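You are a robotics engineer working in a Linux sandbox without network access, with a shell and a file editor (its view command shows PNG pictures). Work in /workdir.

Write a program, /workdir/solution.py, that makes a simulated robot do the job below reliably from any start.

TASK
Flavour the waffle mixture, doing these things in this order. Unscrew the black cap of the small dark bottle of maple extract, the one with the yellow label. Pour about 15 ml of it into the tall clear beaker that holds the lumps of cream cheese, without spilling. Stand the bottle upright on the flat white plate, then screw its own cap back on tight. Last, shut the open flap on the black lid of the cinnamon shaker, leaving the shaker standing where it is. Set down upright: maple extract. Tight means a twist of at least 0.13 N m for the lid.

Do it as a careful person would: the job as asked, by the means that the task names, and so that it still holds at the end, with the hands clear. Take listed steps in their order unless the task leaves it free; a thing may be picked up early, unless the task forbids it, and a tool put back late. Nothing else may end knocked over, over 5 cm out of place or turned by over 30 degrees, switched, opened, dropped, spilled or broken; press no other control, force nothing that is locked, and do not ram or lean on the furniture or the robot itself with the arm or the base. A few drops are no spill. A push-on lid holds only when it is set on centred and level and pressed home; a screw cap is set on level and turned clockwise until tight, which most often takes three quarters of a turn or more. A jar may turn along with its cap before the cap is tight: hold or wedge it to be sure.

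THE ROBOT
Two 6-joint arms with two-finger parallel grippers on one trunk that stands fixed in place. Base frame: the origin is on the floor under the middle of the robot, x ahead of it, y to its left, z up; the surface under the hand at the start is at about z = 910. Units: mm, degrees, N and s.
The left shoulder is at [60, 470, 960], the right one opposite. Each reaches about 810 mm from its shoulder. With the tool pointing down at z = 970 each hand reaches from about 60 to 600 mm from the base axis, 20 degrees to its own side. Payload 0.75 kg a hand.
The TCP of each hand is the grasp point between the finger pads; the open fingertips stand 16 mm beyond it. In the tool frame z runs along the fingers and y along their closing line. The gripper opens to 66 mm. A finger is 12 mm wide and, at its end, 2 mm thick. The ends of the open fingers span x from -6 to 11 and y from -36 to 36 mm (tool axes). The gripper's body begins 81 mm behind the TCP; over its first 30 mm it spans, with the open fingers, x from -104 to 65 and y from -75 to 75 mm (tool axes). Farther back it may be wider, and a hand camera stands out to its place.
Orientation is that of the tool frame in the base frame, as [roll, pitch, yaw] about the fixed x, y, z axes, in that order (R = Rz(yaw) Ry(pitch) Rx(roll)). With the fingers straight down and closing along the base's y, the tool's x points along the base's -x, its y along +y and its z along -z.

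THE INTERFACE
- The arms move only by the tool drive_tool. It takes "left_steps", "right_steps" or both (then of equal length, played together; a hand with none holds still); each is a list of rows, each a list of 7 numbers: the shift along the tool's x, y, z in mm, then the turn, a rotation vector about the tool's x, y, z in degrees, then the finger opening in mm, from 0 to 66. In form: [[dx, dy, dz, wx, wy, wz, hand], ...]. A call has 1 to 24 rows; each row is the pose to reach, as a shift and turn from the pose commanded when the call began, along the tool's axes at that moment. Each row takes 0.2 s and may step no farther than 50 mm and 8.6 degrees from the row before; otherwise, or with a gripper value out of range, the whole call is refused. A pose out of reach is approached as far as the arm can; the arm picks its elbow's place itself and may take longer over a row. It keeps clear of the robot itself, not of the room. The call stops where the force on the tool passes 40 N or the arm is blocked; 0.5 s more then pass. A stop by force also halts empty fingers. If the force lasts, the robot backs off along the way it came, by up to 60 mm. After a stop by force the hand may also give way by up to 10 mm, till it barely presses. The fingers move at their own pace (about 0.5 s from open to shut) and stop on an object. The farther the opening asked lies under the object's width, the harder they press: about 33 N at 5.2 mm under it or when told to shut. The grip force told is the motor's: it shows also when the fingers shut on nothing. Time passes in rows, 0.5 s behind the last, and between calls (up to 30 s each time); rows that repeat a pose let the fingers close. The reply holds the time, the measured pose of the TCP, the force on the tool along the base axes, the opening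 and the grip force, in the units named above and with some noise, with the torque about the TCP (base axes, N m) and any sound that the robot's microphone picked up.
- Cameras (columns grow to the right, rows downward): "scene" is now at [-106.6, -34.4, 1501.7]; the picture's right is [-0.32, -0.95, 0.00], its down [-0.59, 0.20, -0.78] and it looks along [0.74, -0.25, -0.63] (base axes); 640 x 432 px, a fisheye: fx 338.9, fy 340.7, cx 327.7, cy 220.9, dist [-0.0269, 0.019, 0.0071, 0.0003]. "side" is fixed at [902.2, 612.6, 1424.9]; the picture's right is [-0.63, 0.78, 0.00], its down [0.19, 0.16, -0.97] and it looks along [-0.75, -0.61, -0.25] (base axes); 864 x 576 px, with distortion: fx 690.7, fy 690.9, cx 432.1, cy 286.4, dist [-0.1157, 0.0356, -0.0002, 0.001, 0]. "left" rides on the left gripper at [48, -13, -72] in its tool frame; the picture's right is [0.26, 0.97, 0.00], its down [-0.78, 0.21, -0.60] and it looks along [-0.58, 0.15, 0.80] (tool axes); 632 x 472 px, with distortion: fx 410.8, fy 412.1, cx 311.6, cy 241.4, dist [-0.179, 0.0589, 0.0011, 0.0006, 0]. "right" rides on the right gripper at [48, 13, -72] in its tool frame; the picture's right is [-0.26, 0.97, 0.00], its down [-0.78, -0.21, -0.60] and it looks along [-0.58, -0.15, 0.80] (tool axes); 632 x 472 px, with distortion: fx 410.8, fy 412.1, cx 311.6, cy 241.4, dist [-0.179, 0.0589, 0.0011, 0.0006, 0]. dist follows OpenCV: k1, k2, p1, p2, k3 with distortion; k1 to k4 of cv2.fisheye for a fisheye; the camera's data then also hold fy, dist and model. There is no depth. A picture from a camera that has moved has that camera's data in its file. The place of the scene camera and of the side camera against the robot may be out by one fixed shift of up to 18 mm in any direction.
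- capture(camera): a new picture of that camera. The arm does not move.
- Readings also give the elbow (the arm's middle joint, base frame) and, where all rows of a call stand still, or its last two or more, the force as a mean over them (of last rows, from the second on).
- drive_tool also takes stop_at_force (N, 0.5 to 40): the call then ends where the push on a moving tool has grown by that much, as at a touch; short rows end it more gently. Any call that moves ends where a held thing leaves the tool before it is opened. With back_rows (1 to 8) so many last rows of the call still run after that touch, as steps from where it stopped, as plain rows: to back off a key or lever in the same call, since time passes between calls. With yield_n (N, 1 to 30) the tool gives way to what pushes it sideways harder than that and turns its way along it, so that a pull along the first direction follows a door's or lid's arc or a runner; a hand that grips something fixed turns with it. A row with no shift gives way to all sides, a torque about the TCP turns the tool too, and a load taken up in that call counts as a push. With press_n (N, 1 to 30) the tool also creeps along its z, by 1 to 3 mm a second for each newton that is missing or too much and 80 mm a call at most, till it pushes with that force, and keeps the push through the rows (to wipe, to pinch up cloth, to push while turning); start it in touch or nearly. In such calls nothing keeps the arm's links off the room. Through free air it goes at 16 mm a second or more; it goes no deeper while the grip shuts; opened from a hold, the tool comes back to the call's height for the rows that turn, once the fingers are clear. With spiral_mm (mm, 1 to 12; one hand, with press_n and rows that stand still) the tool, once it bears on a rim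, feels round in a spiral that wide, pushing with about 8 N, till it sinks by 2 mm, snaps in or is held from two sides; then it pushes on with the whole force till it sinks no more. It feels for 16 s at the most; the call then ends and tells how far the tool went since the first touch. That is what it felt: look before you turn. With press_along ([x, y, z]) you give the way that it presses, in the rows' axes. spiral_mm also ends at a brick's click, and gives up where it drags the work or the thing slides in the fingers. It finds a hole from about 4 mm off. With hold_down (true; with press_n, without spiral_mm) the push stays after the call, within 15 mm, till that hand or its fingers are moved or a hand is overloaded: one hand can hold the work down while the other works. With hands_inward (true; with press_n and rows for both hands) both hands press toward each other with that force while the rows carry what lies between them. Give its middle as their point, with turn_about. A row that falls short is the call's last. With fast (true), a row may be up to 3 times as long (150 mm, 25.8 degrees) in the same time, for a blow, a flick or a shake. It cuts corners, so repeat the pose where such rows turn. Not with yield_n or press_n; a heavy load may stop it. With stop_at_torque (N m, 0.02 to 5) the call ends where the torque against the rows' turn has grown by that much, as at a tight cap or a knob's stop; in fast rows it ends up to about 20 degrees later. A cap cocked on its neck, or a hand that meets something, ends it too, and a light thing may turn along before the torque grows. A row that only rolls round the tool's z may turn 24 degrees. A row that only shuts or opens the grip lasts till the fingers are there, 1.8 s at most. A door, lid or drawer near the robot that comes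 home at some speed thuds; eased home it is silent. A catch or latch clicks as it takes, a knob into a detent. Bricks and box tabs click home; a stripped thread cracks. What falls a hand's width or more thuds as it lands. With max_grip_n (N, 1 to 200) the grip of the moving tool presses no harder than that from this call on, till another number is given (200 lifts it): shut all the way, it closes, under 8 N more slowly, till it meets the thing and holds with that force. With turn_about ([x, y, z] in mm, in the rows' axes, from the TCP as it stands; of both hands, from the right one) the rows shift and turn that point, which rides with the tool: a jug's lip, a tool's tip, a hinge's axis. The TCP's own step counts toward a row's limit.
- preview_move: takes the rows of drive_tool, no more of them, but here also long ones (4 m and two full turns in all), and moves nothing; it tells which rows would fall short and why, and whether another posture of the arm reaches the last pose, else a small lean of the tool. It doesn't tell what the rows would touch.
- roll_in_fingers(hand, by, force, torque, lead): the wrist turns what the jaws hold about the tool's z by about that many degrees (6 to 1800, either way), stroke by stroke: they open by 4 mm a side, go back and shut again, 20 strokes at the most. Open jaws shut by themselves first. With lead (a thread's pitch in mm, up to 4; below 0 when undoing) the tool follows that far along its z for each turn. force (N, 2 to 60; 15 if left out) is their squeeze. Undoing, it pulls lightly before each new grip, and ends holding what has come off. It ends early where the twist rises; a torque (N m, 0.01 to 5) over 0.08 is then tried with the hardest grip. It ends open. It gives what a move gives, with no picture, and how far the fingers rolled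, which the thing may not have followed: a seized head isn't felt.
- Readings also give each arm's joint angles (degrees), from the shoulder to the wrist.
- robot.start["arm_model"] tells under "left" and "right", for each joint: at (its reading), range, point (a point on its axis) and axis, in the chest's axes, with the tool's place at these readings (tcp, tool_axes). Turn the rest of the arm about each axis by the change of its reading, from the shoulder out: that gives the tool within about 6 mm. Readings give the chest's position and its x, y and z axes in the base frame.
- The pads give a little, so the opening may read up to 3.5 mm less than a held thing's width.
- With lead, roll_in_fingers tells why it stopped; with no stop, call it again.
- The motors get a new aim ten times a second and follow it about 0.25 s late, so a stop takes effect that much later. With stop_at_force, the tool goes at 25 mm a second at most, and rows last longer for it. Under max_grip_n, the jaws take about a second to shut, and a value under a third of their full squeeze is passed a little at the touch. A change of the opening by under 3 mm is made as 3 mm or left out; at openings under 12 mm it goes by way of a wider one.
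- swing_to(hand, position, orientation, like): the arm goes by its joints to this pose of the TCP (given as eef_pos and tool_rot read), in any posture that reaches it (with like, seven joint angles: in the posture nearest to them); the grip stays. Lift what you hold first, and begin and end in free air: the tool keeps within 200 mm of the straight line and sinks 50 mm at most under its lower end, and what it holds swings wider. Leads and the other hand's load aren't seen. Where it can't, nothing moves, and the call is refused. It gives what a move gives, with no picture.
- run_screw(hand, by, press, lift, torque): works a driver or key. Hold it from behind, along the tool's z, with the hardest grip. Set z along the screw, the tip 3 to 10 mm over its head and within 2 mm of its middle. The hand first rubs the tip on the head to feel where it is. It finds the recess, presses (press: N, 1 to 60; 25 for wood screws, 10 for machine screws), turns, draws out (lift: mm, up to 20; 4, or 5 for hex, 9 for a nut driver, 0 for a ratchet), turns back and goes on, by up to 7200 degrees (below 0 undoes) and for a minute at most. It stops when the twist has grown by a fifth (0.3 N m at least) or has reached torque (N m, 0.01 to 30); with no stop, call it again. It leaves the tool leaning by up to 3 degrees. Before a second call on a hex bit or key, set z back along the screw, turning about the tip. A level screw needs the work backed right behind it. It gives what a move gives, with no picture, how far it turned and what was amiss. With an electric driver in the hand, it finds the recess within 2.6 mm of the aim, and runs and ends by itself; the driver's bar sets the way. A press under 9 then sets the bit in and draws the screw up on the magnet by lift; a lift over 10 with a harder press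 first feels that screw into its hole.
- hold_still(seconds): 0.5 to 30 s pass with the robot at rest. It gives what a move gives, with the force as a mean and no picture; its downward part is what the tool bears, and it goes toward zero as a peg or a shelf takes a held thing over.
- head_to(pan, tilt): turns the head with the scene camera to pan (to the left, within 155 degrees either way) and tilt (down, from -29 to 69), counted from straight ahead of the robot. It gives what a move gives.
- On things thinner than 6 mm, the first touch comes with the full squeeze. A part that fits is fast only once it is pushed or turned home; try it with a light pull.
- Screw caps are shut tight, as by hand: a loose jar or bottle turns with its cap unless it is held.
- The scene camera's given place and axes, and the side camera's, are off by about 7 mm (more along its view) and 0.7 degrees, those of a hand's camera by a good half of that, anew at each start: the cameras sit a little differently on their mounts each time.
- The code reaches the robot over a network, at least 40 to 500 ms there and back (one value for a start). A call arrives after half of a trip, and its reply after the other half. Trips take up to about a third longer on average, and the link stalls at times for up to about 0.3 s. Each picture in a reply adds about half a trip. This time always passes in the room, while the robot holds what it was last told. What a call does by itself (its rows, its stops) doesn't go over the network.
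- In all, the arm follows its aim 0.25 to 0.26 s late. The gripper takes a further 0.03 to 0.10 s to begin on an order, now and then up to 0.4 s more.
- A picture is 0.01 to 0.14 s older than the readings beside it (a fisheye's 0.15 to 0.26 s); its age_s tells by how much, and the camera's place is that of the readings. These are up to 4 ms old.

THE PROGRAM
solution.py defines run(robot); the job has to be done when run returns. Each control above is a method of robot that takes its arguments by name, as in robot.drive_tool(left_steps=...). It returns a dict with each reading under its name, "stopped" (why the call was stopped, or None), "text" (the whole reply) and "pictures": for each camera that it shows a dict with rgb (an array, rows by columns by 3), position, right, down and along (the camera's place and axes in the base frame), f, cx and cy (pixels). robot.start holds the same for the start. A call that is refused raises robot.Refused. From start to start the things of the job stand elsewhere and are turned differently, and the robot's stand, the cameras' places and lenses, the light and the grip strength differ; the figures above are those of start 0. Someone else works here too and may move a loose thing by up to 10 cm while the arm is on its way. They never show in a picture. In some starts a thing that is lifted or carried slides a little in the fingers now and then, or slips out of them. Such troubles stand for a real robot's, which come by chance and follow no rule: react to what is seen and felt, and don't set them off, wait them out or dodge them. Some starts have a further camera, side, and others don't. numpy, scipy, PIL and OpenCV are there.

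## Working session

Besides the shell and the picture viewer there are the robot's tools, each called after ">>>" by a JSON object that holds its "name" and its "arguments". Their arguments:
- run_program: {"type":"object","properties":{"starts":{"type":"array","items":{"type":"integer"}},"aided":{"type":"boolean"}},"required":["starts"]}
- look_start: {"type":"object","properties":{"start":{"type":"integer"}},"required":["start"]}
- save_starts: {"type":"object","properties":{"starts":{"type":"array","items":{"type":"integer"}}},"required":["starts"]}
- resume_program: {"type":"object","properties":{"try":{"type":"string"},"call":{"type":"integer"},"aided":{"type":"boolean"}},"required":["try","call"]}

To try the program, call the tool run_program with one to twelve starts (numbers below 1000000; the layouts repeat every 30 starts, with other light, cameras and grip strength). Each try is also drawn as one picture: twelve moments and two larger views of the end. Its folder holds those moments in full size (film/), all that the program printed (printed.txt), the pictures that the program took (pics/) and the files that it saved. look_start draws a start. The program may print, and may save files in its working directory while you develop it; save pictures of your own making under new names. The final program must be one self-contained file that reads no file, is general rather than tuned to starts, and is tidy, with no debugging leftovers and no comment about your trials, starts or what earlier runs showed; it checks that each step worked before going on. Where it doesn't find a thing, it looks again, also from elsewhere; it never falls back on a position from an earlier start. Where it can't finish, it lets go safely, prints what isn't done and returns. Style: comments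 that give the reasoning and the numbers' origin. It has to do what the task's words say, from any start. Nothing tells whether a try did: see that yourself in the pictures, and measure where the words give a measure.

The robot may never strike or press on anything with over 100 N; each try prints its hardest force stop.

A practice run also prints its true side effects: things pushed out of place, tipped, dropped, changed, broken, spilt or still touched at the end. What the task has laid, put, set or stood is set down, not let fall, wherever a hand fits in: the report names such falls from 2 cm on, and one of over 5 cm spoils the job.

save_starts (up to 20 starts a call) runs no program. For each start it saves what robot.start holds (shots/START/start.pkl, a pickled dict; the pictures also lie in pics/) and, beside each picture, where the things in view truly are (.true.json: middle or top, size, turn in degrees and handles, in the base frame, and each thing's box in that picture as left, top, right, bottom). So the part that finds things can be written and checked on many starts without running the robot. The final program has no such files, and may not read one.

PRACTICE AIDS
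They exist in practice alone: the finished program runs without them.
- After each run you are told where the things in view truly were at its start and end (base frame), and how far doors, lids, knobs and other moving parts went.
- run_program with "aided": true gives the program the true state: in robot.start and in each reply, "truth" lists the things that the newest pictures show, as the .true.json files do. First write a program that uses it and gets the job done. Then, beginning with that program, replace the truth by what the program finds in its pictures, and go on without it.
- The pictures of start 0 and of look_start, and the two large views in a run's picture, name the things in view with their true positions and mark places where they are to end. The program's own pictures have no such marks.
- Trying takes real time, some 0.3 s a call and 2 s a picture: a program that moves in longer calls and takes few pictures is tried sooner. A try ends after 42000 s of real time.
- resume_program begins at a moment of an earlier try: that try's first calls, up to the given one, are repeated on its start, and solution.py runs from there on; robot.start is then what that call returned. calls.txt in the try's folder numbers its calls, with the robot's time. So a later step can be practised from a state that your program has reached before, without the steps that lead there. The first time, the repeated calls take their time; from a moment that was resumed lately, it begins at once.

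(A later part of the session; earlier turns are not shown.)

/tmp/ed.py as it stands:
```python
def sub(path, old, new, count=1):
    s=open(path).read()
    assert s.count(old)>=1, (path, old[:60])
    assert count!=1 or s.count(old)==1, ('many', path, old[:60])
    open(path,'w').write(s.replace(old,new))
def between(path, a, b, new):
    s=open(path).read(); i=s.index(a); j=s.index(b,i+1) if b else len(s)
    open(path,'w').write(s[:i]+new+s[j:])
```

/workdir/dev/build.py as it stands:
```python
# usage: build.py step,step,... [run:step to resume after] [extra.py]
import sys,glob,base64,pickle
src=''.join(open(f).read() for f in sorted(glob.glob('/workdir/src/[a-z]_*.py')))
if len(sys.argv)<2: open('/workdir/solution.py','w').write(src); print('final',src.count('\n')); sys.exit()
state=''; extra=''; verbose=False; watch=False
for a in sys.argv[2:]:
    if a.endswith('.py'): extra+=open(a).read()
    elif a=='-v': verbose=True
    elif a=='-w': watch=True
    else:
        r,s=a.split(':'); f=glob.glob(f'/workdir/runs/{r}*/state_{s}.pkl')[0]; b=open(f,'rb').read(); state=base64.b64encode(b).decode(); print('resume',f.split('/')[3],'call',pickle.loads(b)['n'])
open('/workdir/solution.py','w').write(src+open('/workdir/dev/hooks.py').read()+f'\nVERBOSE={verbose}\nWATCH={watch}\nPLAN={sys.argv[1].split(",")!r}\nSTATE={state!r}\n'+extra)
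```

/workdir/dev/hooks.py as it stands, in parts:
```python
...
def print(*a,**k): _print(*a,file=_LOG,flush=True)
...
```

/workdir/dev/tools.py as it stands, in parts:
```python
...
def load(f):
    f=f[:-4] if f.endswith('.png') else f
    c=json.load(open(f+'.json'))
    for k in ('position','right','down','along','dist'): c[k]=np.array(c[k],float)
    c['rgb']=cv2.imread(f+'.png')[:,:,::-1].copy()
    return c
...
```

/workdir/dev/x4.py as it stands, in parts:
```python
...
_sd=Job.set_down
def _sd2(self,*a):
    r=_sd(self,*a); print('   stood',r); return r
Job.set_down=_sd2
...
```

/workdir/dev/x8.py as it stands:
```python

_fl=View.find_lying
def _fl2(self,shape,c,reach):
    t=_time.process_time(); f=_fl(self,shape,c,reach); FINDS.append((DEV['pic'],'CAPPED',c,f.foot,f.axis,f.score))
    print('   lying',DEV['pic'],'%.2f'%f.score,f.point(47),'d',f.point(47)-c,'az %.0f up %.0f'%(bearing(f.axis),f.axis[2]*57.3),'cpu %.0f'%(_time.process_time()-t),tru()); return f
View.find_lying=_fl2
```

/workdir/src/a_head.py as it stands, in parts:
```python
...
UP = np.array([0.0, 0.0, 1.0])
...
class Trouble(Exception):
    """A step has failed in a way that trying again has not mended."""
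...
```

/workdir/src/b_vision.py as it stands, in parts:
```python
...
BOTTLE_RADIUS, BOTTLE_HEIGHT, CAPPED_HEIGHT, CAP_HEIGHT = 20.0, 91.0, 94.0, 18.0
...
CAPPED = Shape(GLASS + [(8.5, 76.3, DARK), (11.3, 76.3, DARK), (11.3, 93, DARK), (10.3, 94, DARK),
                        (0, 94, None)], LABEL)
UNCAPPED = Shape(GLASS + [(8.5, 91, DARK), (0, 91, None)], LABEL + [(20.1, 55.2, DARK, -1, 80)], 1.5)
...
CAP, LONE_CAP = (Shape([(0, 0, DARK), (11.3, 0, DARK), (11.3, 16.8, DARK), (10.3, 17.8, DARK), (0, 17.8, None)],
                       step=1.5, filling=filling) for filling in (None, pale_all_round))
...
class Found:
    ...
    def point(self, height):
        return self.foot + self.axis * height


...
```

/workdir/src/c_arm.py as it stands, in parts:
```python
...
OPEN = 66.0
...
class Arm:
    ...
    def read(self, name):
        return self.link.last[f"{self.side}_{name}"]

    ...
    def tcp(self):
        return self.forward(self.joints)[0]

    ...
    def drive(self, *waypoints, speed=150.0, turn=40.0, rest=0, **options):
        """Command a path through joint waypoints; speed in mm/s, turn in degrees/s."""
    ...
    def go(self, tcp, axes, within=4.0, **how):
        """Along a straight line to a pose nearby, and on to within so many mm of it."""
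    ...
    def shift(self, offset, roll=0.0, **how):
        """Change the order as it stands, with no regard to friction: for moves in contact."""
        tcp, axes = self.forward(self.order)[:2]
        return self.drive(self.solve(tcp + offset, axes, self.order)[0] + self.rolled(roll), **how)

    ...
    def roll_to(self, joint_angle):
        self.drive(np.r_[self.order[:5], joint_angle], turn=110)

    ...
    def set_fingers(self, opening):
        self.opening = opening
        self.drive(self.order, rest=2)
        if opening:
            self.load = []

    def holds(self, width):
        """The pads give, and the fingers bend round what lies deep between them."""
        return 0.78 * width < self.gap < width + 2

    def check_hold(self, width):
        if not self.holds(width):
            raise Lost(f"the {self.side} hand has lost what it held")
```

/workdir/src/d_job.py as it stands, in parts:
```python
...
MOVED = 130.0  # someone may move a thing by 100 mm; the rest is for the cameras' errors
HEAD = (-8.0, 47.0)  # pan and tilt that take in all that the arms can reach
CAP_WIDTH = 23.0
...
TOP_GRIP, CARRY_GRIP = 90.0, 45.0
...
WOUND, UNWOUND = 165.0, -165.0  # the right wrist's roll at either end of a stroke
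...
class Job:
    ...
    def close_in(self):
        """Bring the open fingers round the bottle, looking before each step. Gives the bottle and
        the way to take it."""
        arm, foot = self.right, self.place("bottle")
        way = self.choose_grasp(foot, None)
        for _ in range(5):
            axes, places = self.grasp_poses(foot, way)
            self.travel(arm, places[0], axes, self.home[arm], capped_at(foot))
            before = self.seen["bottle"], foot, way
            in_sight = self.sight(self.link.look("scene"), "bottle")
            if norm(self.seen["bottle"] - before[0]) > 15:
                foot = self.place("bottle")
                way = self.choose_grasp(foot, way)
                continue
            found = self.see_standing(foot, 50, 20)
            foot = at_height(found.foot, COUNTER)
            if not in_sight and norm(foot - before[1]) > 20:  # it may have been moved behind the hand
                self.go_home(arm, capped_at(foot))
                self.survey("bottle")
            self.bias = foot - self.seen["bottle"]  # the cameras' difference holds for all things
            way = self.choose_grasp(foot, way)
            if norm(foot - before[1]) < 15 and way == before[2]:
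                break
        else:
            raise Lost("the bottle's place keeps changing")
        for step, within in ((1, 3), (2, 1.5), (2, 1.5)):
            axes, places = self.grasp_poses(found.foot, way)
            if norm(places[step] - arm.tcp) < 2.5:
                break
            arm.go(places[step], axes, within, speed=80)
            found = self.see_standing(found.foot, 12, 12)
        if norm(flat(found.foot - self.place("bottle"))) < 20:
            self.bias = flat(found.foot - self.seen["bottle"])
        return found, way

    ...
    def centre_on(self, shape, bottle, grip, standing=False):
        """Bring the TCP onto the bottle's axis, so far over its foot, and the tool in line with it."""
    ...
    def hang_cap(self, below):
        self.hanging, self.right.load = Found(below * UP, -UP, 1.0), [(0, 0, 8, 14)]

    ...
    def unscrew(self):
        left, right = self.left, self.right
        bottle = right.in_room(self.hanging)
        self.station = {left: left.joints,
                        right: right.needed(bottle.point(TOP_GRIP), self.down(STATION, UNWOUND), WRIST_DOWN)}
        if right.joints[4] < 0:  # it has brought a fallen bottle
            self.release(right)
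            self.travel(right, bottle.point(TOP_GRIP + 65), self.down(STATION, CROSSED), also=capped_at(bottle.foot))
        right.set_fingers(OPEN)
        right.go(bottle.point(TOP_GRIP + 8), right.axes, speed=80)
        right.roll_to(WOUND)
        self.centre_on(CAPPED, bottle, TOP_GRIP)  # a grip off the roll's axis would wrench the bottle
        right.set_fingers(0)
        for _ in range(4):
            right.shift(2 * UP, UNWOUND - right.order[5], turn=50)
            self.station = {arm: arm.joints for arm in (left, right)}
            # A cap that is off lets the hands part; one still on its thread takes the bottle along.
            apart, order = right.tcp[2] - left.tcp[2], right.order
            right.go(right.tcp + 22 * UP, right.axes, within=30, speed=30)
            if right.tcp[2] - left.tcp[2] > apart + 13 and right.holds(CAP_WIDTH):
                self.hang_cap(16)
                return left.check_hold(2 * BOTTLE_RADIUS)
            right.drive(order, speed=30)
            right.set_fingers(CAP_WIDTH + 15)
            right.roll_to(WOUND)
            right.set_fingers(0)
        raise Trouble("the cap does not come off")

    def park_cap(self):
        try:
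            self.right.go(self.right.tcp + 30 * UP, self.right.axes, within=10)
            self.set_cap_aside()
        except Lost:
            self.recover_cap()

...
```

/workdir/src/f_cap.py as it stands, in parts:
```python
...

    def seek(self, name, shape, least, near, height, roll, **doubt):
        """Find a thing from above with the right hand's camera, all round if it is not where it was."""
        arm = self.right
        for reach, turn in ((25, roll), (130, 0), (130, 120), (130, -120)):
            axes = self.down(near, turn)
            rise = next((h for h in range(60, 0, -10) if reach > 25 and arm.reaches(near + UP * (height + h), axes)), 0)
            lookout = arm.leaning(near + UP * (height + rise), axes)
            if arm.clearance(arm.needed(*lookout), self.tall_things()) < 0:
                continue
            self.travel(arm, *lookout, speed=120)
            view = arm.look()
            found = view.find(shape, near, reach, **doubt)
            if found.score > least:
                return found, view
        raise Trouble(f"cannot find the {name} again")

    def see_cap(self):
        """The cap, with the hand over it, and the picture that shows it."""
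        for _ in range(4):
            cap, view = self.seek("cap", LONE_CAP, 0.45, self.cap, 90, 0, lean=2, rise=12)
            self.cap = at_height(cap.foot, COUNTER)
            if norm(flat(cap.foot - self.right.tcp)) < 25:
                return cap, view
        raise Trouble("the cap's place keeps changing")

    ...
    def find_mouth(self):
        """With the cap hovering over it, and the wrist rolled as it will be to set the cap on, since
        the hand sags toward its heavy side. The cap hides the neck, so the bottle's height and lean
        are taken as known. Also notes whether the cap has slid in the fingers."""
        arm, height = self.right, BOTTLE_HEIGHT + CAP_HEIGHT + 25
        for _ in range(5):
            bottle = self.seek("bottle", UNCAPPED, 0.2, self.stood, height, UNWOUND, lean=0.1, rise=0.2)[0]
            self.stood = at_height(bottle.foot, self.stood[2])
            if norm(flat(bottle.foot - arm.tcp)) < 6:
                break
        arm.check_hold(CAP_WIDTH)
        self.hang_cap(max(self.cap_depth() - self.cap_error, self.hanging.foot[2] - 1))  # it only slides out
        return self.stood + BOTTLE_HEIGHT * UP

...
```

```bash
cd /workdir; sed -i 's/def _sd2(self,\*a):/def _sd2(self,*a,**k):/; s/r=_sd(self,\*a);/r=_sd(self,*a,**k);/' dev/x8.py; grep -n "_sd" dev/x8.py; for s in 36 37 54 59; do echo "== $s"; tail -25 runs/079_start$s/log.txt | cut -c1-220; done
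```

```text
== 36
   find (10, 'right') CAPPED 0.51 [ 346.8 -181.9  910.9] d [-0.2  0.7  0.9] lean [ 0.  -0.1]
   way (90, 0, 0, 45.0) cpu 0.0 bias [-22.    6.6   0. ]
   find (12, 'right') CAPPED 0.53 [ 346.7 -182.1  911.6] d [-0.1  0.4  0.8] lean [-0.5 -0.3]
   find (14, 'right') CAPPED 0.50 [ 344.3 -182.7  911.1] d [ 0.2  0.6 -0.4] lean [-0.1 -0.1]
   fingers 0 15 right [ 343.5 -183.8  955. ] q [45.3 11.5 95.4 -0.1 73.7 -0.1] lead [-0.1 -0.   0.5  0.6 -0.5 -0.2] gap 38.3 F [9.0, 6.3, 13.4] T 0.01
   find (18, 'right') LABELLED 0.48 [ 345.1 -181.6 1000.8] d [ 0.5 -0.1  9.2] lean [-0.3 -0.6]
   load slid 0.8 [-1.8 -0.3 44.7] [  0.7  -0.1 -57.3] maple  [355.0, -182.0, 1046.0] y-11.0 t1 | rel 0
   find (20, 'right') LABELLED 0.77 [110.1 -35.9 998.8] d [-1.8  1.  14.3] lean [-0.7 -0.5]
   load slid -4.4 [ 0.1  0.7 40.4] [  0.5  -0.2 -57.3] maple  [120.0, -34.0, 1039.0] y-63.0 t2 | rel 0
== fetch_bottle call 20 t 26.6 real 56 maple  [120.0, -34.0, 1039.0] y-63.0 t2 | lid [120.0, -35.0, 1079.0] y-63.0 t2 | rel 0
   find (23, 'left') LABELLED_SIDE 0.70 [128.4 -27.2 991. ] d [18.3  8.7 -7.8] lean [ 0.2 -0.8]
   find (25, 'left') LABELLED_SIDE 0.79 [130.9 -29.2 992.6] d [ 2.5 -2.   1.6] lean [ 1.2 -2.6]
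   find (28, 'left') LABELLED_SIDE 0.69 [129.5 -29.4 994.8] d [-1.4 -0.3  2.2] lean [ 1.  -1.9]
   fingers 0 30 left [ 129.2  -31.2 1017.9] q [ 80.7   9.  129.   -5.2 -46.3   3.9] lead [ 0.2 -1.6  0.1  0.2 -0.4 -0.2] gap 35.7 F [1.3, -6.0, -1.0] T -0.05
== hand_to_left call 30 t 42.5 real 31 maple  [120.0, -32.0, 1039.0] y-63.0 t2 | lid [120.0, -33.0, 1079.0] y-63.0 t2 | rel 0
   fingers 66 31 right [ 108.9  -34.6 1039.4] q [83.7 15.1 74.  -0.2 90.2 90.4] lead [-0.3 -0.5 -0.2  0.7 -0.1 -0.3] gap 66.1 F [-0.6, -6.4, -3.4] T -0.02
   find (34, 'right') CAPPED 0.34 [110.6 -34.3 993.7] d [ 1.3 -0.7 -5.6] lean [-0.3 -1.5]
   find (42, 'right') CAPPED 0.39 [110.  -33.5 993.7] d [-0.5  0.8  0.1] lean [-0.1 -1.5]
   find (47, 'right') CAPPED 0.42 [109.8 -33.4 993.9] d [-0.2  0.1  0.1] lean [-0.2 -1.4]
   centred CAPPED calls 14 moved [  3.7   2.5 -16.7] miss [-1.3 -0.7 -2.5] lean [-0.4  0.3] sc 0.42
   fingers 0 48 right [ 110.   -33.5 1080.7] q [ 83.7  16.1  64.6  -0.4  98.4 164.5] lead [-0.4 -0.4 -0.2  0.5 -0.1 -0.4] gap 21.8 F [-3.0, -18.3, -3.6] T 0.01
   STOP 49 stopped in row 12 (right hand): the held thing left the tool; the commanded pose is now the measured one
FAIL unscrew [('unscrew', 1305), ('shift', 763), ('drive', 660), ('fell_short', 669)] <run_path>.Lost: the right hand has lost what it held
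    49 left [ 138.1  -28.2 1016.1] q [ 79.8   8.8 129.4  -4.5 -46.1   5.2] lead [ 1.  -1.4 -0.3 -0.5 -0.6 -1.5] gap 35.7 F [-0.3, -0.9, 0.9] T -0.06
    49 right [ 102.9  -33.6 1081.2] q [84.4 16.1 64.4 -0.  98.8 53. ] lead [0. 0. 0. 0. 0. 0.] gap 0.0 F [1.2, 10.4, 8.0] T -0.01
== 37
   find (22, 'left') LABELLED_SIDE 0.80 [117.1 -31.3 986.5] d [ 7.1  5.9 -8.3] lean [4.7 1.5]
   find (24, 'left') LABELLED_SIDE 0.78 [115.8 -28.6 987.1] d [-1.3  2.6  0.6] lean [ 4.7 -0.4]
   find (27, 'left') LABELLED_SIDE 0.61 [115.8 -30.  988.1] d [ 0.  -1.4  1. ] lean [4.5 0.5]
   fingers 0 29 left [ 116.4  -29.7 1008.7] q [ 82.8  10.9 130.4  -2.5 -51.1   5.8] lead [ 0.  -0.1  0.1 -0.  -0.4  0.1] gap 35.9 F [0.4, -0.6, 6.7] T 0.05
== hand_to_left call 29 t 46.6 real 32 maple  [113.0, -30.0, 1031.0] y-53.0 t1 | lid [113.0, -31.0, 1071.0] y-53.0 t1 | rel 0
   fingers 66 30 right [ 109.1  -35.3 1036.9] q [83.5 15.4 73.9  0.2 90.5 89.6] lead [-0.1 -0.8  0.   0.6 -0.3 -0. ] gap 65.9 F [-2.1, -6.4, -2.2] T 0.0
   find (33, 'right') CAPPED 0.46 [110.6 -34.8 987.7] d [ 1.8 -0.6 -6.6] lean [ 0.1 -1.5]
   find (42, 'right') CAPPED 0.47 [110.3 -34.2 986. ] d [-0.3  0.5 -1.7] lean [-0.1 -1.6]
   find (50, 'right') CAPPED 0.50 [110.6 -33.9 985.3] d [ 0.3  0.3 -0.7] lean [-0.1 -1.6]
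   find (55, 'right') CAPPED 0.48 [110.6 -34.2 984.9] d [ 0.1 -0.3 -0.5] lean [-0.2 -1.7]
   centred CAPPED calls 23 moved [  3.   -3.  -16.6] miss [1.5 0.3 1.4] lean [0.2 0.4] sc 0.48
   fingers 0 56 right [ 110.2  -38.7 1076.2] q [ 83.5  13.9  68.6  -0.3  95.4 164.9] lead [-0.3 -1.4 -0.5  0.9  0.1 -0.3] gap 21.9 F [2.2, 7.6, 2.2] T 0.05
   hang_cap 16.0
== unscrew call 59 t 85.3 real 85 maple  [112.0, -30.0, 1025.0] y-53.0 t3 | lid [112.0, -30.0, 1088.0] y-84.0 t3 | rel -31
== slip call 59 t 85.3 real 0 maple  [112.0, -30.0, 1025.0] y-53.0 t3 | lid [112.0, -30.0, 1088.0] y-84.0 t3 | rel -31
SLIP 64 [ 452.6 -518.6 1031.9] lid [339.0, -480.0, 919.0] y37.0 t180 | rel 90
RECOVER 64 [ 452.6 -518.6 1031.9]
   fingers 66 65 right [ 452.9 -518.7 1032.2] q [ -7.4   7.4  86.    0.8  87.  -26. ] lead [-0.1 -1.3  0.1 -0.  -0.1 -0.1] gap 65.9 F [6.5, -1.4, -3.3] T -0.03
   find (67, 'right') LONE_CAP 0.05 [ 464.1 -541.2  906.6] d [ 11.6 -22.6  -3.4] lean [-0.1 -0. ]
   find (69, 'right') LONE_CAP 0.12 [ 546.1 -482.   922.3] d [93.6 36.6 12.3] lean [0. 0.]
   find (71, 'right') LONE_CAP 0.13 [ 341.1 -484.6  922.1] d [-111.5   34.    12.1] lean [0. 0.]
   find (74, 'right') LONE_CAP 0.28 [ 326.8 -499.9  915.6] d [-125.7   18.7    5.6] lean [ 0.1 -0. ]
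FAIL park_cap [('park_cap', 1324), ('_rc2', 2028), ('recover_cap', 1586), ('_rt2', 2020), ('right_cap', 1560), ('see_cap', 1520), ('seek', 1515)] <run_path>.Trouble: cannot find the cap again
    74 left [ 116.1  -28.6 1000.9] q [ 82.9  11.5 130.7  -2.3 -51.2   5.7] lead [-0.1 -0.8 -0.3 -0.2 -0.3  0.1] gap 35.9 F [-0.7, 1.0, 0.3] T -0.01
    74 right [ 453.6 -517.7 1061.5] q [  -7.3    7.3   80.5    0.8   92.3 -119.8] lead [-0.1 -0.   0.  -0.1 -0.2 -0.4] gap 65.9 F [-15.1, 2.3, -7.2] T -0.03
== 54
   find (53, 'left') LABELLED_SIDE 0.79 [ 84.4 -33.6 989.6] d [-24.9   5.   -6.9] lean [-1.2  2.1]
   find (57, 'left') LABELLED_SIDE 0.70 [ 86.2 -30.5 987.6] d [ 1.9  3.  -2. ] lean [-1.1  0.5]
   find (59, 'left') LABELLED_SIDE 0.56 [ 86.6 -27.3 985.7] d [ 0.4  3.2 -2. ] lean [-1.2 -2.2]
   fingers 0 61 left [  86.9  -29.  1008.9] q [ 88.7   9.3 130.6   6.  -47.8  -5.6] lead [-0.1 -1.8 -0.9  0.  -0.1  0.1] gap 38.2 F [-0.2, 0.5, -1.3] T -0.06
== hand_to_left call 61 t 84.0 real 37 maple  [103.0, -29.0, 1030.0] y122.0 t2 | lid [103.0, -30.0, 1070.0] y122.0 t2 | rel 0
   fingers 66 62 right [ 109.   -37.6 1041.2] q [83.9 14.4 74.5 -0.7 90.2 90.2] lead [-0.3 -0.4 -0.3  0.9 -0.1 -0.2] gap 66.0 F [-0.4, -3.4, 0.4] T 0.01
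   find (65, 'right') CAPPED 0.47 [110.4 -39.1 993.7] d [ 1.2 -2.8 -3.6] lean [ 1.3 -1.1]
   find (74, 'right') CAPPED 0.46 [110.3 -39.4 995.8] d [-0.1 -0.3  2.1] lean [ 1.2 -0.5]
   centred CAPPED calls 10 moved [  3.2  -5.8 -10.7] miss [ 0.8  1.1 -1.7] lean [ 1.  -0.1] sc 0.46
   fingers 0 75 right [ 111.9  -40.4 1083.3] q [ 82.4  14.5  66.4   1.6  98.  163.2] lead [-0.2 -0.2 -0.6  0.8  0.1 -0.1] gap 21.6 F [0.3, -2.4, 2.2] T -0.01
   hang_cap 16.0
== unscrew call 78 t 107.8 real 50 maple  [103.0, -29.0, 1034.0] y122.0 t1 | lid [103.0, -28.0, 1095.0] y88.0 t2 | rel -34
== slip call 78 t 107.8 real 0 maple  [103.0, -29.0, 1034.0] y122.0 t1 | lid [103.0, -28.0, 1095.0] y88.0 t2 | rel -34
    > 81 heard: thud
    > 82 heard: thud
SLIP 83 [ 349.7 -123.8 1087. ] lid [257.0, -61.0, 1100.0] y25.0 t2 | rel -97
RECOVER 83 [ 349.7 -123.8 1087. ]
   fingers 66 84 right [ 350.1 -124.3 1086.8] q [ 49.5  19.9  57.6   1.  102.4 -95.2] lead [-0.1 -0.8  0.3  0.6 -0.5  0. ] gap 65.6 F [0.6, 1.0, 0.8] T 0.03
   find (86, 'right') LONE_CAP 0.02 [ 364.7 -111.2  895.6] d [ 15.   12.6 -14.4] lean [ 0.1 -0.1]
   find (88, 'right') LONE_CAP 0.05 [ 420.7 -130.9  915.8] d [71.  -7.1  5.8] lean [ 0. -0.]
   find (90, 'right') LONE_CAP 0.14 [ 237.9 -187.5  913.8] d [-111.8  -63.7    3.8] lean [0. 0.]
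   find (93, 'right') LONE_CAP 0.22 [ 311.5 -123.5  925.5] d [-38.2   0.4  15.5] lean [-0.1 -0.4]
FAIL park_cap [('park_cap', 1324), ('_rc2', 2028), ('recover_cap', 1586), ('_rt2', 2020), ('right_cap', 1560), ('see_cap', 1520), ('seek', 1515)] <run_path>.Trouble: cannot find the cap again
    93 left [  86.7  -29.8 1016.9] q [ 88.8   8.8 130.3   6.2 -48.   -5.6] lead [-0.2 -1.2 -0.6 -0.2  0.2  0.2] gap 38.2 F [-0.5, -1.0, -3.5] T 0.04
    93 right [ 348.3 -123.1 1060.1] q [  50.3   18.9   64.3   -0.1   96.9 -119.7] lead [-0.2 -2.1  0.1  0.7 -0.1 -0.8] gap 65.6 F [14.7, 16.9, 8.9] T 0.02
== 59
   find (20, 'left') LABELLED_SIDE 0.73 [114.7 -40.2 978.1] d [  4.    0.3 -19.1] lean [ 0.7 -3.6]
   find (22, 'left') LABELLED_SIDE 0.69 [114.  -36.5 981.1] d [-0.7  3.7  3. ] lean [ 1.  -5.1]
   find (25, 'left') LABELLED_SIDE 0.54 [115.8 -35.6 984.3] d [1.8 0.9 3.2] lean [ 0.1 -6.9]
   fingers 0 29 left [ 115.4  -39.4 1008.7] q [ 83.3   9.  127.   -2.  -39.6   0.9] lead [ 0.1 -2.1 -0.1  0.2 -0.3 -0.1] gap 35.6 F [0.3, -12.0, -2.8] T 0.19
== hand_to_left call 29 t 43.5 real 38 maple  [109.0, -37.0, 1044.0] y169.0 t2 | lid [110.0, -39.0, 1084.0] y169.0 t2 | rel 0
   fingers 66 30 right [ 109.3  -42.5 1042.4] q [83.4 13.5 75.6 -0.  90.3 90. ] lead [-0.2 -1.7 -0.1  0.6 -0.3 -0.3] gap 65.5 F [-0.2, -0.3, -5.6] T 0.01
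   find (34, 'right') CAPPED 0.36 [109.9 -41.9 996.6] d [ 1.1 -0.8 -4.1] lean [ 0.1 -1. ]
   find (40, 'right') CAPPED 0.44 [109.3 -41.3 997.8] d [-0.6  0.6  1.2] lean [ 0.2 -0.9]
   centred CAPPED calls 7 moved [  1.2  -0.6 -12.1] miss [ 0.8  0.6 -2. ] lean [0.1 0.3] sc 0.44
   fingers 0 41 right [ 109.5  -43.4 1085.1] q [ 83.3  13.9  66.9   0.1  98.2 164. ] lead [-0.4 -0.1 -0.1  0.7  0.  -0.3] gap 22.0 F [-0.2, -1.3, 3.1] T 0.0
   hang_cap 16.0
== unscrew call 44 t 65.1 real 47 maple  [108.0, -36.0, 1044.0] y169.0 t3 | lid [108.0, -39.0, 1106.0] y137.0 t2 | rel -32
== slip call 44 t 65.1 real 0 maple  [108.0, -36.0, 1044.0] y169.0 t3 | lid [108.0, -39.0, 1106.0] y137.0 t2 | rel -32
    > 47 heard: thud
    > 48 heard: thud, thud
SLIP 49 [ 455.2 -519.5 1032.6] lid [220.0, -447.0, 895.0] y-95.0 t84 | rel 96
RECOVER 49 [ 455.2 -519.5 1032.6]
   fingers 66 50 right [ 455.6 -519.7 1032.2] q [ -7.5   8.3  84.8   0.6  87.8 -26. ] lead [-0.2 -1.7  0.6  0.  -0.3  0. ] gap 65.9 F [16.0, -2.4, 4.7] T 0.01
   find (52, 'right') LONE_CAP 0.05 [ 464.8 -538.8  903. ] d [  9.6 -19.4  -7. ] lean [-0.  0.]
   find (54, 'right') LONE_CAP 0.13 [ 567.9 -529.6  902.8] d [112.6 -10.1  -7.2] lean [0. 0.]
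   find (56, 'right') LONE_CAP 0.16 [ 468.1 -546.6  897.1] d [ 12.8 -27.1 -12.9] lean [ 0.3 -0.2]
   find (59, 'right') LONE_CAP 0.16 [ 400.7 -402.7  917.8] d [-54.6 116.8   7.8] lean [0.  0.1]
FAIL park_cap [('park_cap', 1324), ('_rc2', 2028), ('recover_cap', 1586), ('_rt2', 2020), ('right_cap', 1560), ('see_cap', 1520), ('seek', 1515)] <run_path>.Trouble: cannot find the cap again
    59 left [ 113.8  -37.7 1013.9] q [ 83.4   8.2 127.3  -2.1 -39.6   0.9] lead [-0.  -1.3 -0.4  0.3 -0.3 -0.2] gap 35.6 F [0.5, -2.2, -3.1] T 0.0
    59 right [ 455.5 -519.4 1063.3] q [  -7.5    7.4   80.     0.8   92.2 -120.2] lead [-0.  -1.7 -0.1 -0.1 -0.1 -0.1] gap 65.9 F [5.2, 0.2, -3.8] T -0.06
```

```bash
cd /workdir; ls runs/079_start36 runs/079_start36/pics | head -60; tail -12 runs/079_start36/calls.txt | cut -c1-400; cat src/h_run.py
```

```text
runs/079_start36:
calls.txt
film
film.png
log.pkl
log.txt
looks.pkl
pics
printed.txt
solution.py
state_fetch_bottle.pkl
state_hand_to_left.pkl

runs/079_start36/pics:
000_left.json
000_left.png
000_right.json
000_right.png
000_scene.json
000_scene.png
000_side.json
000_side.png
003_scene.json
003_scene.png
004_scene.json
004_scene.png
006_scene.json
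006_scene.png
007_right.json
007_right.png
009_scene.json
009_scene.png
010_right.json
010_right.png
012_right.json
012_right.png
015_right.json
015_right.png
020_right.json
020_right.png
022_right.json
022_right.png
026_left.json
026_left.png
029_left.json
029_left.png
032_left.json
032_left.png
039_right.json
039_right.png
049_right.json
049_right.png
054_right.json
054_right.png
058_scene.json
058_scene.png
059_left.json
059_left.png
060_right.json
060_right.png
41 53.4 s drive_tool
42 53.4 s capture
43 54.9 s drive_tool
44 55.7 s drive_tool
45 56.5 s drive_tool
46 57.3 s drive_tool
47 57.4 s capture
48 59.4 s drive_tool
49 62.7 s drive_tool
50 63.0 s capture
51 63.2 s capture
52 63.4 s capture

    # ---- giving up

    def let_go(self):
        """Set down on the bare spot whatever is held, and take both hands clear."""
        left, right = self.left, self.right
        if left.joints[4] < 0 and not left.load:
            self.release(left)
        for last_load in (False, True):
            if right.load and right.gap > CAP_WIDTH / 2:
                self.set_aside()
            self.start_over()
            if last_load or not left.load or left.gap < CAP_WIDTH / 2:
                break
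            self.hand_back()
        self.go_home(left)


def run(robot):
    job = Job(robot)
    steps = [("unscrew the cap", job.open_bottle), ("pour 15 ml into the beaker", job.pour),
             ("stand the bottle on the plate", job.stand_on_plate), ("screw the cap on tight", job.cap_bottle),
             ("shut the shaker's flap", job.shut_flap)]
    for number, (name, step) in enumerate(steps):
        try:
            step()
        except (Trouble, robot.Refused) as trouble:
            print(f"Not done: {name}: {trouble}.")
            if step == job.pour:  # the bottle is best put away and shut all the same
                continue
            for name, _ in steps[number + 1:]:
                print(f"Not done: {name}.")
            try:
                job.let_go()
            except (Trouble, robot.Refused) as trouble:
                print(f"The hands stay as they are, rather than drop anything: {trouble}.")
            return
```

View /workdir/runs/079_start36/film.png

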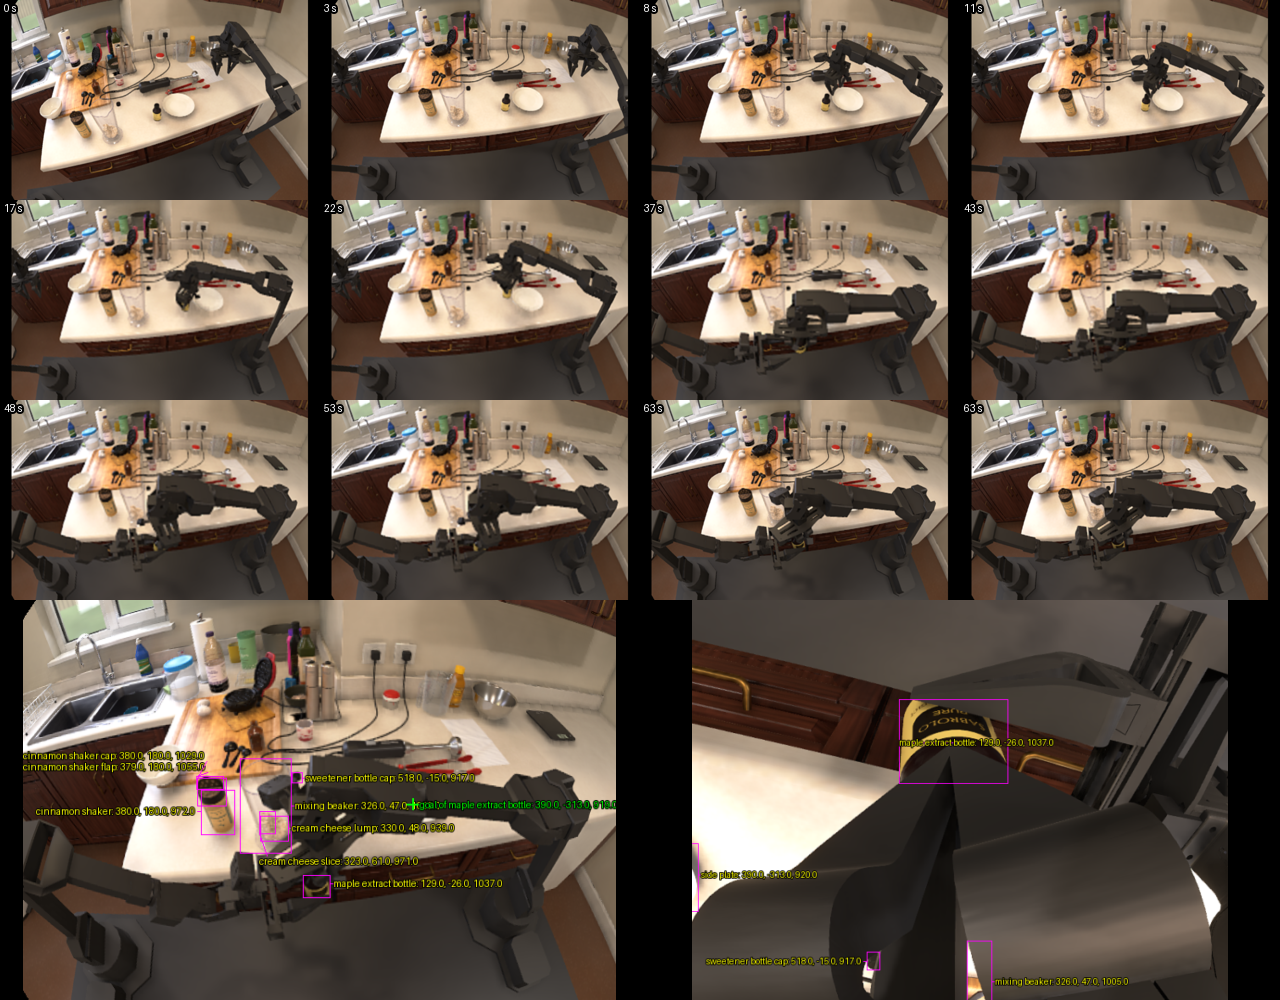

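```bash
cd /workdir; cat /tmp/ed.py; python3 - <<'E'
import json,glob
f=sorted(glob.glob('shots/*/pics/*scene*.true.json'))[0]
d=json.load(open(f)); T=d if isinstance(d,list) else d.get('things',d)
for t in (T if isinstance(T,list) else T.values()):
    if 'cap' in str(t.get('name')) or 'lid' in str(t.get('name')): print(t)
E
grep -n "LONE_CAP\|def pale_all_round\|def shows_hollow" -A3 src/b_vision.py | head -70
```

```text
def sub(path, old, new, count=1):
    s=open(path).read()
    assert s.count(old)>=1, (path, old[:60])
    assert count!=1 or s.count(old)==1, ('many', path, old[:60])
    open(path,'w').write(s.replace(old,new))
def between(path, a, b, new):
    s=open(path).read(); i=s.index(a); j=s.index(b,i+1) if b else len(s)
    open(path,'w').write(s[:i]+new+s[j:])
{'name': 'cinnamon shaker cap', 'centre': [380.0, 180.0, 1029.0], 'size': [62.0, 62.0, 24.0], 'yaw': -90.0, 'tilt': 0, 'foot_top_z': [1016.0, 1041.0], 'box': [139, 263, 173, 297]}
137:def pale_all_round(view, place):
138-    """A fingertip or the counter's edge has half of the cap's outline, but goes on beyond it."""
139-    return ramp((view.at(view.light, place(ring(24, 9, range(0, 360, 20)))) > 0.3).mean(-1), 0.4, 0.7)
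140-
--
142:def shows_hollow(view, cap):
143-    """The inside of a cap has about a tenth of its rim's brightness; its top has half or more."""
144-    inner = np.vstack([ring(radius, CAP_HEIGHT, range(0, 360, 15)) for radius in (3, 5, 7)])
145-    rim = ring(10, CAP_HEIGHT, range(0, 360, 10))
--
160:CAP, LONE_CAP = (Shape([(0, 0, DARK), (11.3, 0, DARK), (11.3, 16.8, DARK), (10.3, 17.8, DARK), (0, 17.8, None)],
161-                       step=1.5, filling=filling) for filling in (None, pale_all_round))
162-CAP_TOP = Shape([], [(10.8, CAP_HEIGHT, DARK, 0, 180)], 1.5)  # darker than the cap's wall and the fingers
163-BEAKER_RADIUS, BEAKER_HEIGHT = 58.0, 190.0  # with the spout
```

```bash
cd /workdir; python3 - <<'E'
import json,glob
n=0
for f in sorted(glob.glob('shots/*/pics/*.true.json')+glob.glob('runs/079*/pics/*.true.json')):
    d=json.load(open(f)); T=d if isinstance(d,list) else d.get('things',d)
    for t in (T if isinstance(T,list) else T.values()):
        if 'sweetener bottle cap' in str(t.get('name')): print(f,t); n+=1
    if n>1: break
E
python3 - <<'E'
exec(open('/tmp/ed.py').read())
p='/workdir/src/d_job.py'
between(p,"        right.set_fingers(OPEN)\n        right.go(bottle.point(TOP_GRIP + 8)","    def park_cap(self):",'''        for _ in range(5):
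            right.set_fingers(OPEN)
            right.go(bottle.point(TOP_GRIP + 8), right.axes, speed=80)
            right.roll_to(WOUND)
            bottle = self.centre_on(CAPPED, bottle, TOP_GRIP)  # a grip off the roll's axis would wrench the bottle
            with contextlib.suppress(Lost):  # the fingers may slide off a tight cap
                if self.twist_off():
                    break
        else:
            raise Trouble("the cap does not come off")
        self.hang_cap(16)
        left.check_hold(2 * BOTTLE_RADIUS)

    def twist_off(self):
        """A cap that is off lets the hands part; one still on its thread takes the bottle along."""
        left, right = self.left, self.right
        right.set_fingers(0)
        right.shift(2 * UP, UNWOUND - right.order[5], turn=50)
        self.station = {arm: arm.joints for arm in (left, right)}
        apart, order = right.tcp[2] - left.tcp[2], right.order
        right.go(right.tcp + 22 * UP, right.axes, within=30, speed=30)
        if right.tcp[2] - left.tcp[2] > apart + 13 and right.holds(CAP_WIDTH):
            return True
        right.drive(order, speed=30)
        return False

''')
p='/workdir/src/f_cap.py'
sub(p,"def seek(self, name, shape, least, near, height, roll, **doubt):","def seek(self, name, shape, least, near, far, height, roll, **doubt):")
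sub(p,"((25, roll), (130, 0), (130, 120), (130, -120))","((25, roll), (far, 0), (far, 120), (far, -120))")
sub(p,'self.seek("cap", LONE_CAP, 0.45, self.cap, 90, 0,','self.seek("cap", LONE_CAP, 0.45, self.cap, MOVED + 50, 90, 0,')
sub(p,'self.seek("bottle", UNCAPPED, 0.2, self.stood, height, UNWOUND,','self.seek("bottle", UNCAPPED, 0.2, self.stood, MOVED, height, UNWOUND,')
E
grep -n "seek(" src/*.py dev/x*.py | cut -c1-170
```

```text
src/f_cap.py:51:    def seek(self, name, shape, least, near, far, height, roll, **doubt):
src/f_cap.py:70:            cap, view = self.seek("cap", LONE_CAP, 0.45, self.cap, MOVED + 50, 90, 0, lean=2, rise=12)
src/f_cap.py:176:            bottle = self.seek("bottle", UNCAPPED, 0.2, self.stood, MOVED, height, UNWOUND, lean=0.1, rise=0.2)[0]
```

```bash
cd /workdir; python3 - <<'E'
exec(open('/tmp/ed.py').read())
sub('/workdir/src/d_job.py',"""        right.set_fingers(0)
        right.shift(2 * UP""","""        right.set_fingers(0)
        right.check_hold(CAP_WIDTH)
        right.shift(2 * UP""")
sub('/workdir/src/f_cap.py',"MOVED + 50, 90","ROLLED, 90")
sub('/workdir/src/d_job.py',"HEAD = (-8.0, 47.0)","ROLLED = 160.0  # a dropped cap is sought this far from the hand; another bottle's black cap lies farther off\nHEAD = (-8.0, 47.0)")
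E
python3 dev/build.py fetch_bottle,hand_to_left,unscrew,slip,park_cap dev/x4.py dev/x8.py dev/x15.py; python3 -c "import ast;ast.parse(open('solution.py').read())"; grep -n "def _.*(self" solution.py | cut -c1-110
```

```text
93:    def __init__(self, profile, rings=(), step=2.5, filling=None):
258:    def __init__(self, foot, axis, score):
268:    def __init__(self, picture):
482:    def __init__(self, robot):
502:    def __init__(self, link, side):
889:    def __init__(self, robot):
1835:def _c(self,name,**kw):
1850:def _f(self,shape,centre,reach,*a,**k):
1857:def _al2(self):
1869:def _s(self,o): _sf(self,o); show(self,'fingers %d'%o)
1872:def _b(self,f,roll=0.):
1878:def _l(self,*a,**k):
1931:def _ll2(self):
1937:def _hc2(self,b): _hc(self,b); print('   hang_cap %.1f'%b)
1940:def _hb2(self): _hb(self); print('   handed back',DEV['n'],DEV['t'],self.right.tcp,tru())
1943:def _tip2(self,d): t=_time.time(); _tip(self,d); print('   tip',DEV['n'],'t',DEV['t'],'tilt %.1f'%self.ti
1946:def _at2(self,im,P):
1956:def _sd2(self,*a):
1960:def _co2(self,shape,b,grip,standing=False):
1965:def _fm2(self):
1969:def _cd2(self):
1973:def _sc2(self):
1979:    def _t(self,name,**kw):
1985:    def _s(self,o):
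1991:def _lal2(self):
1995:def _cg2(self,*a):
2000:def _fl2(self,shape,c,reach):
2007:    def _m(self,*w,**k):
2023:def _br2(self,*a):
2027:def _rt2(self):
2031:def _gc2(self,c,w):
2035:def _rc2(self):
```

```bash
cd /workdir; grep -l "_sd2" dev/x*.py; sed -i 's/def _sd2(self,\*a):/def _sd2(self,*a,**k):/; s/r=_sd(self,\*a);/r=_sd(self,*a,**k);/' $(grep -l "_sd2" dev/x*.py); python3 dev/build.py fetch_bottle,hand_to_left,unscrew,slip,park_cap dev/x4.py dev/x8.py dev/x15.py; grep -n "_sd(\|_sd2(" solution.py
```

```text
dev/x4.py
dev/x6.py
1956:def _sd2(self,*a,**k):
1957:    r=_sd(self,*a,**k); print('   stood',r); return r
```

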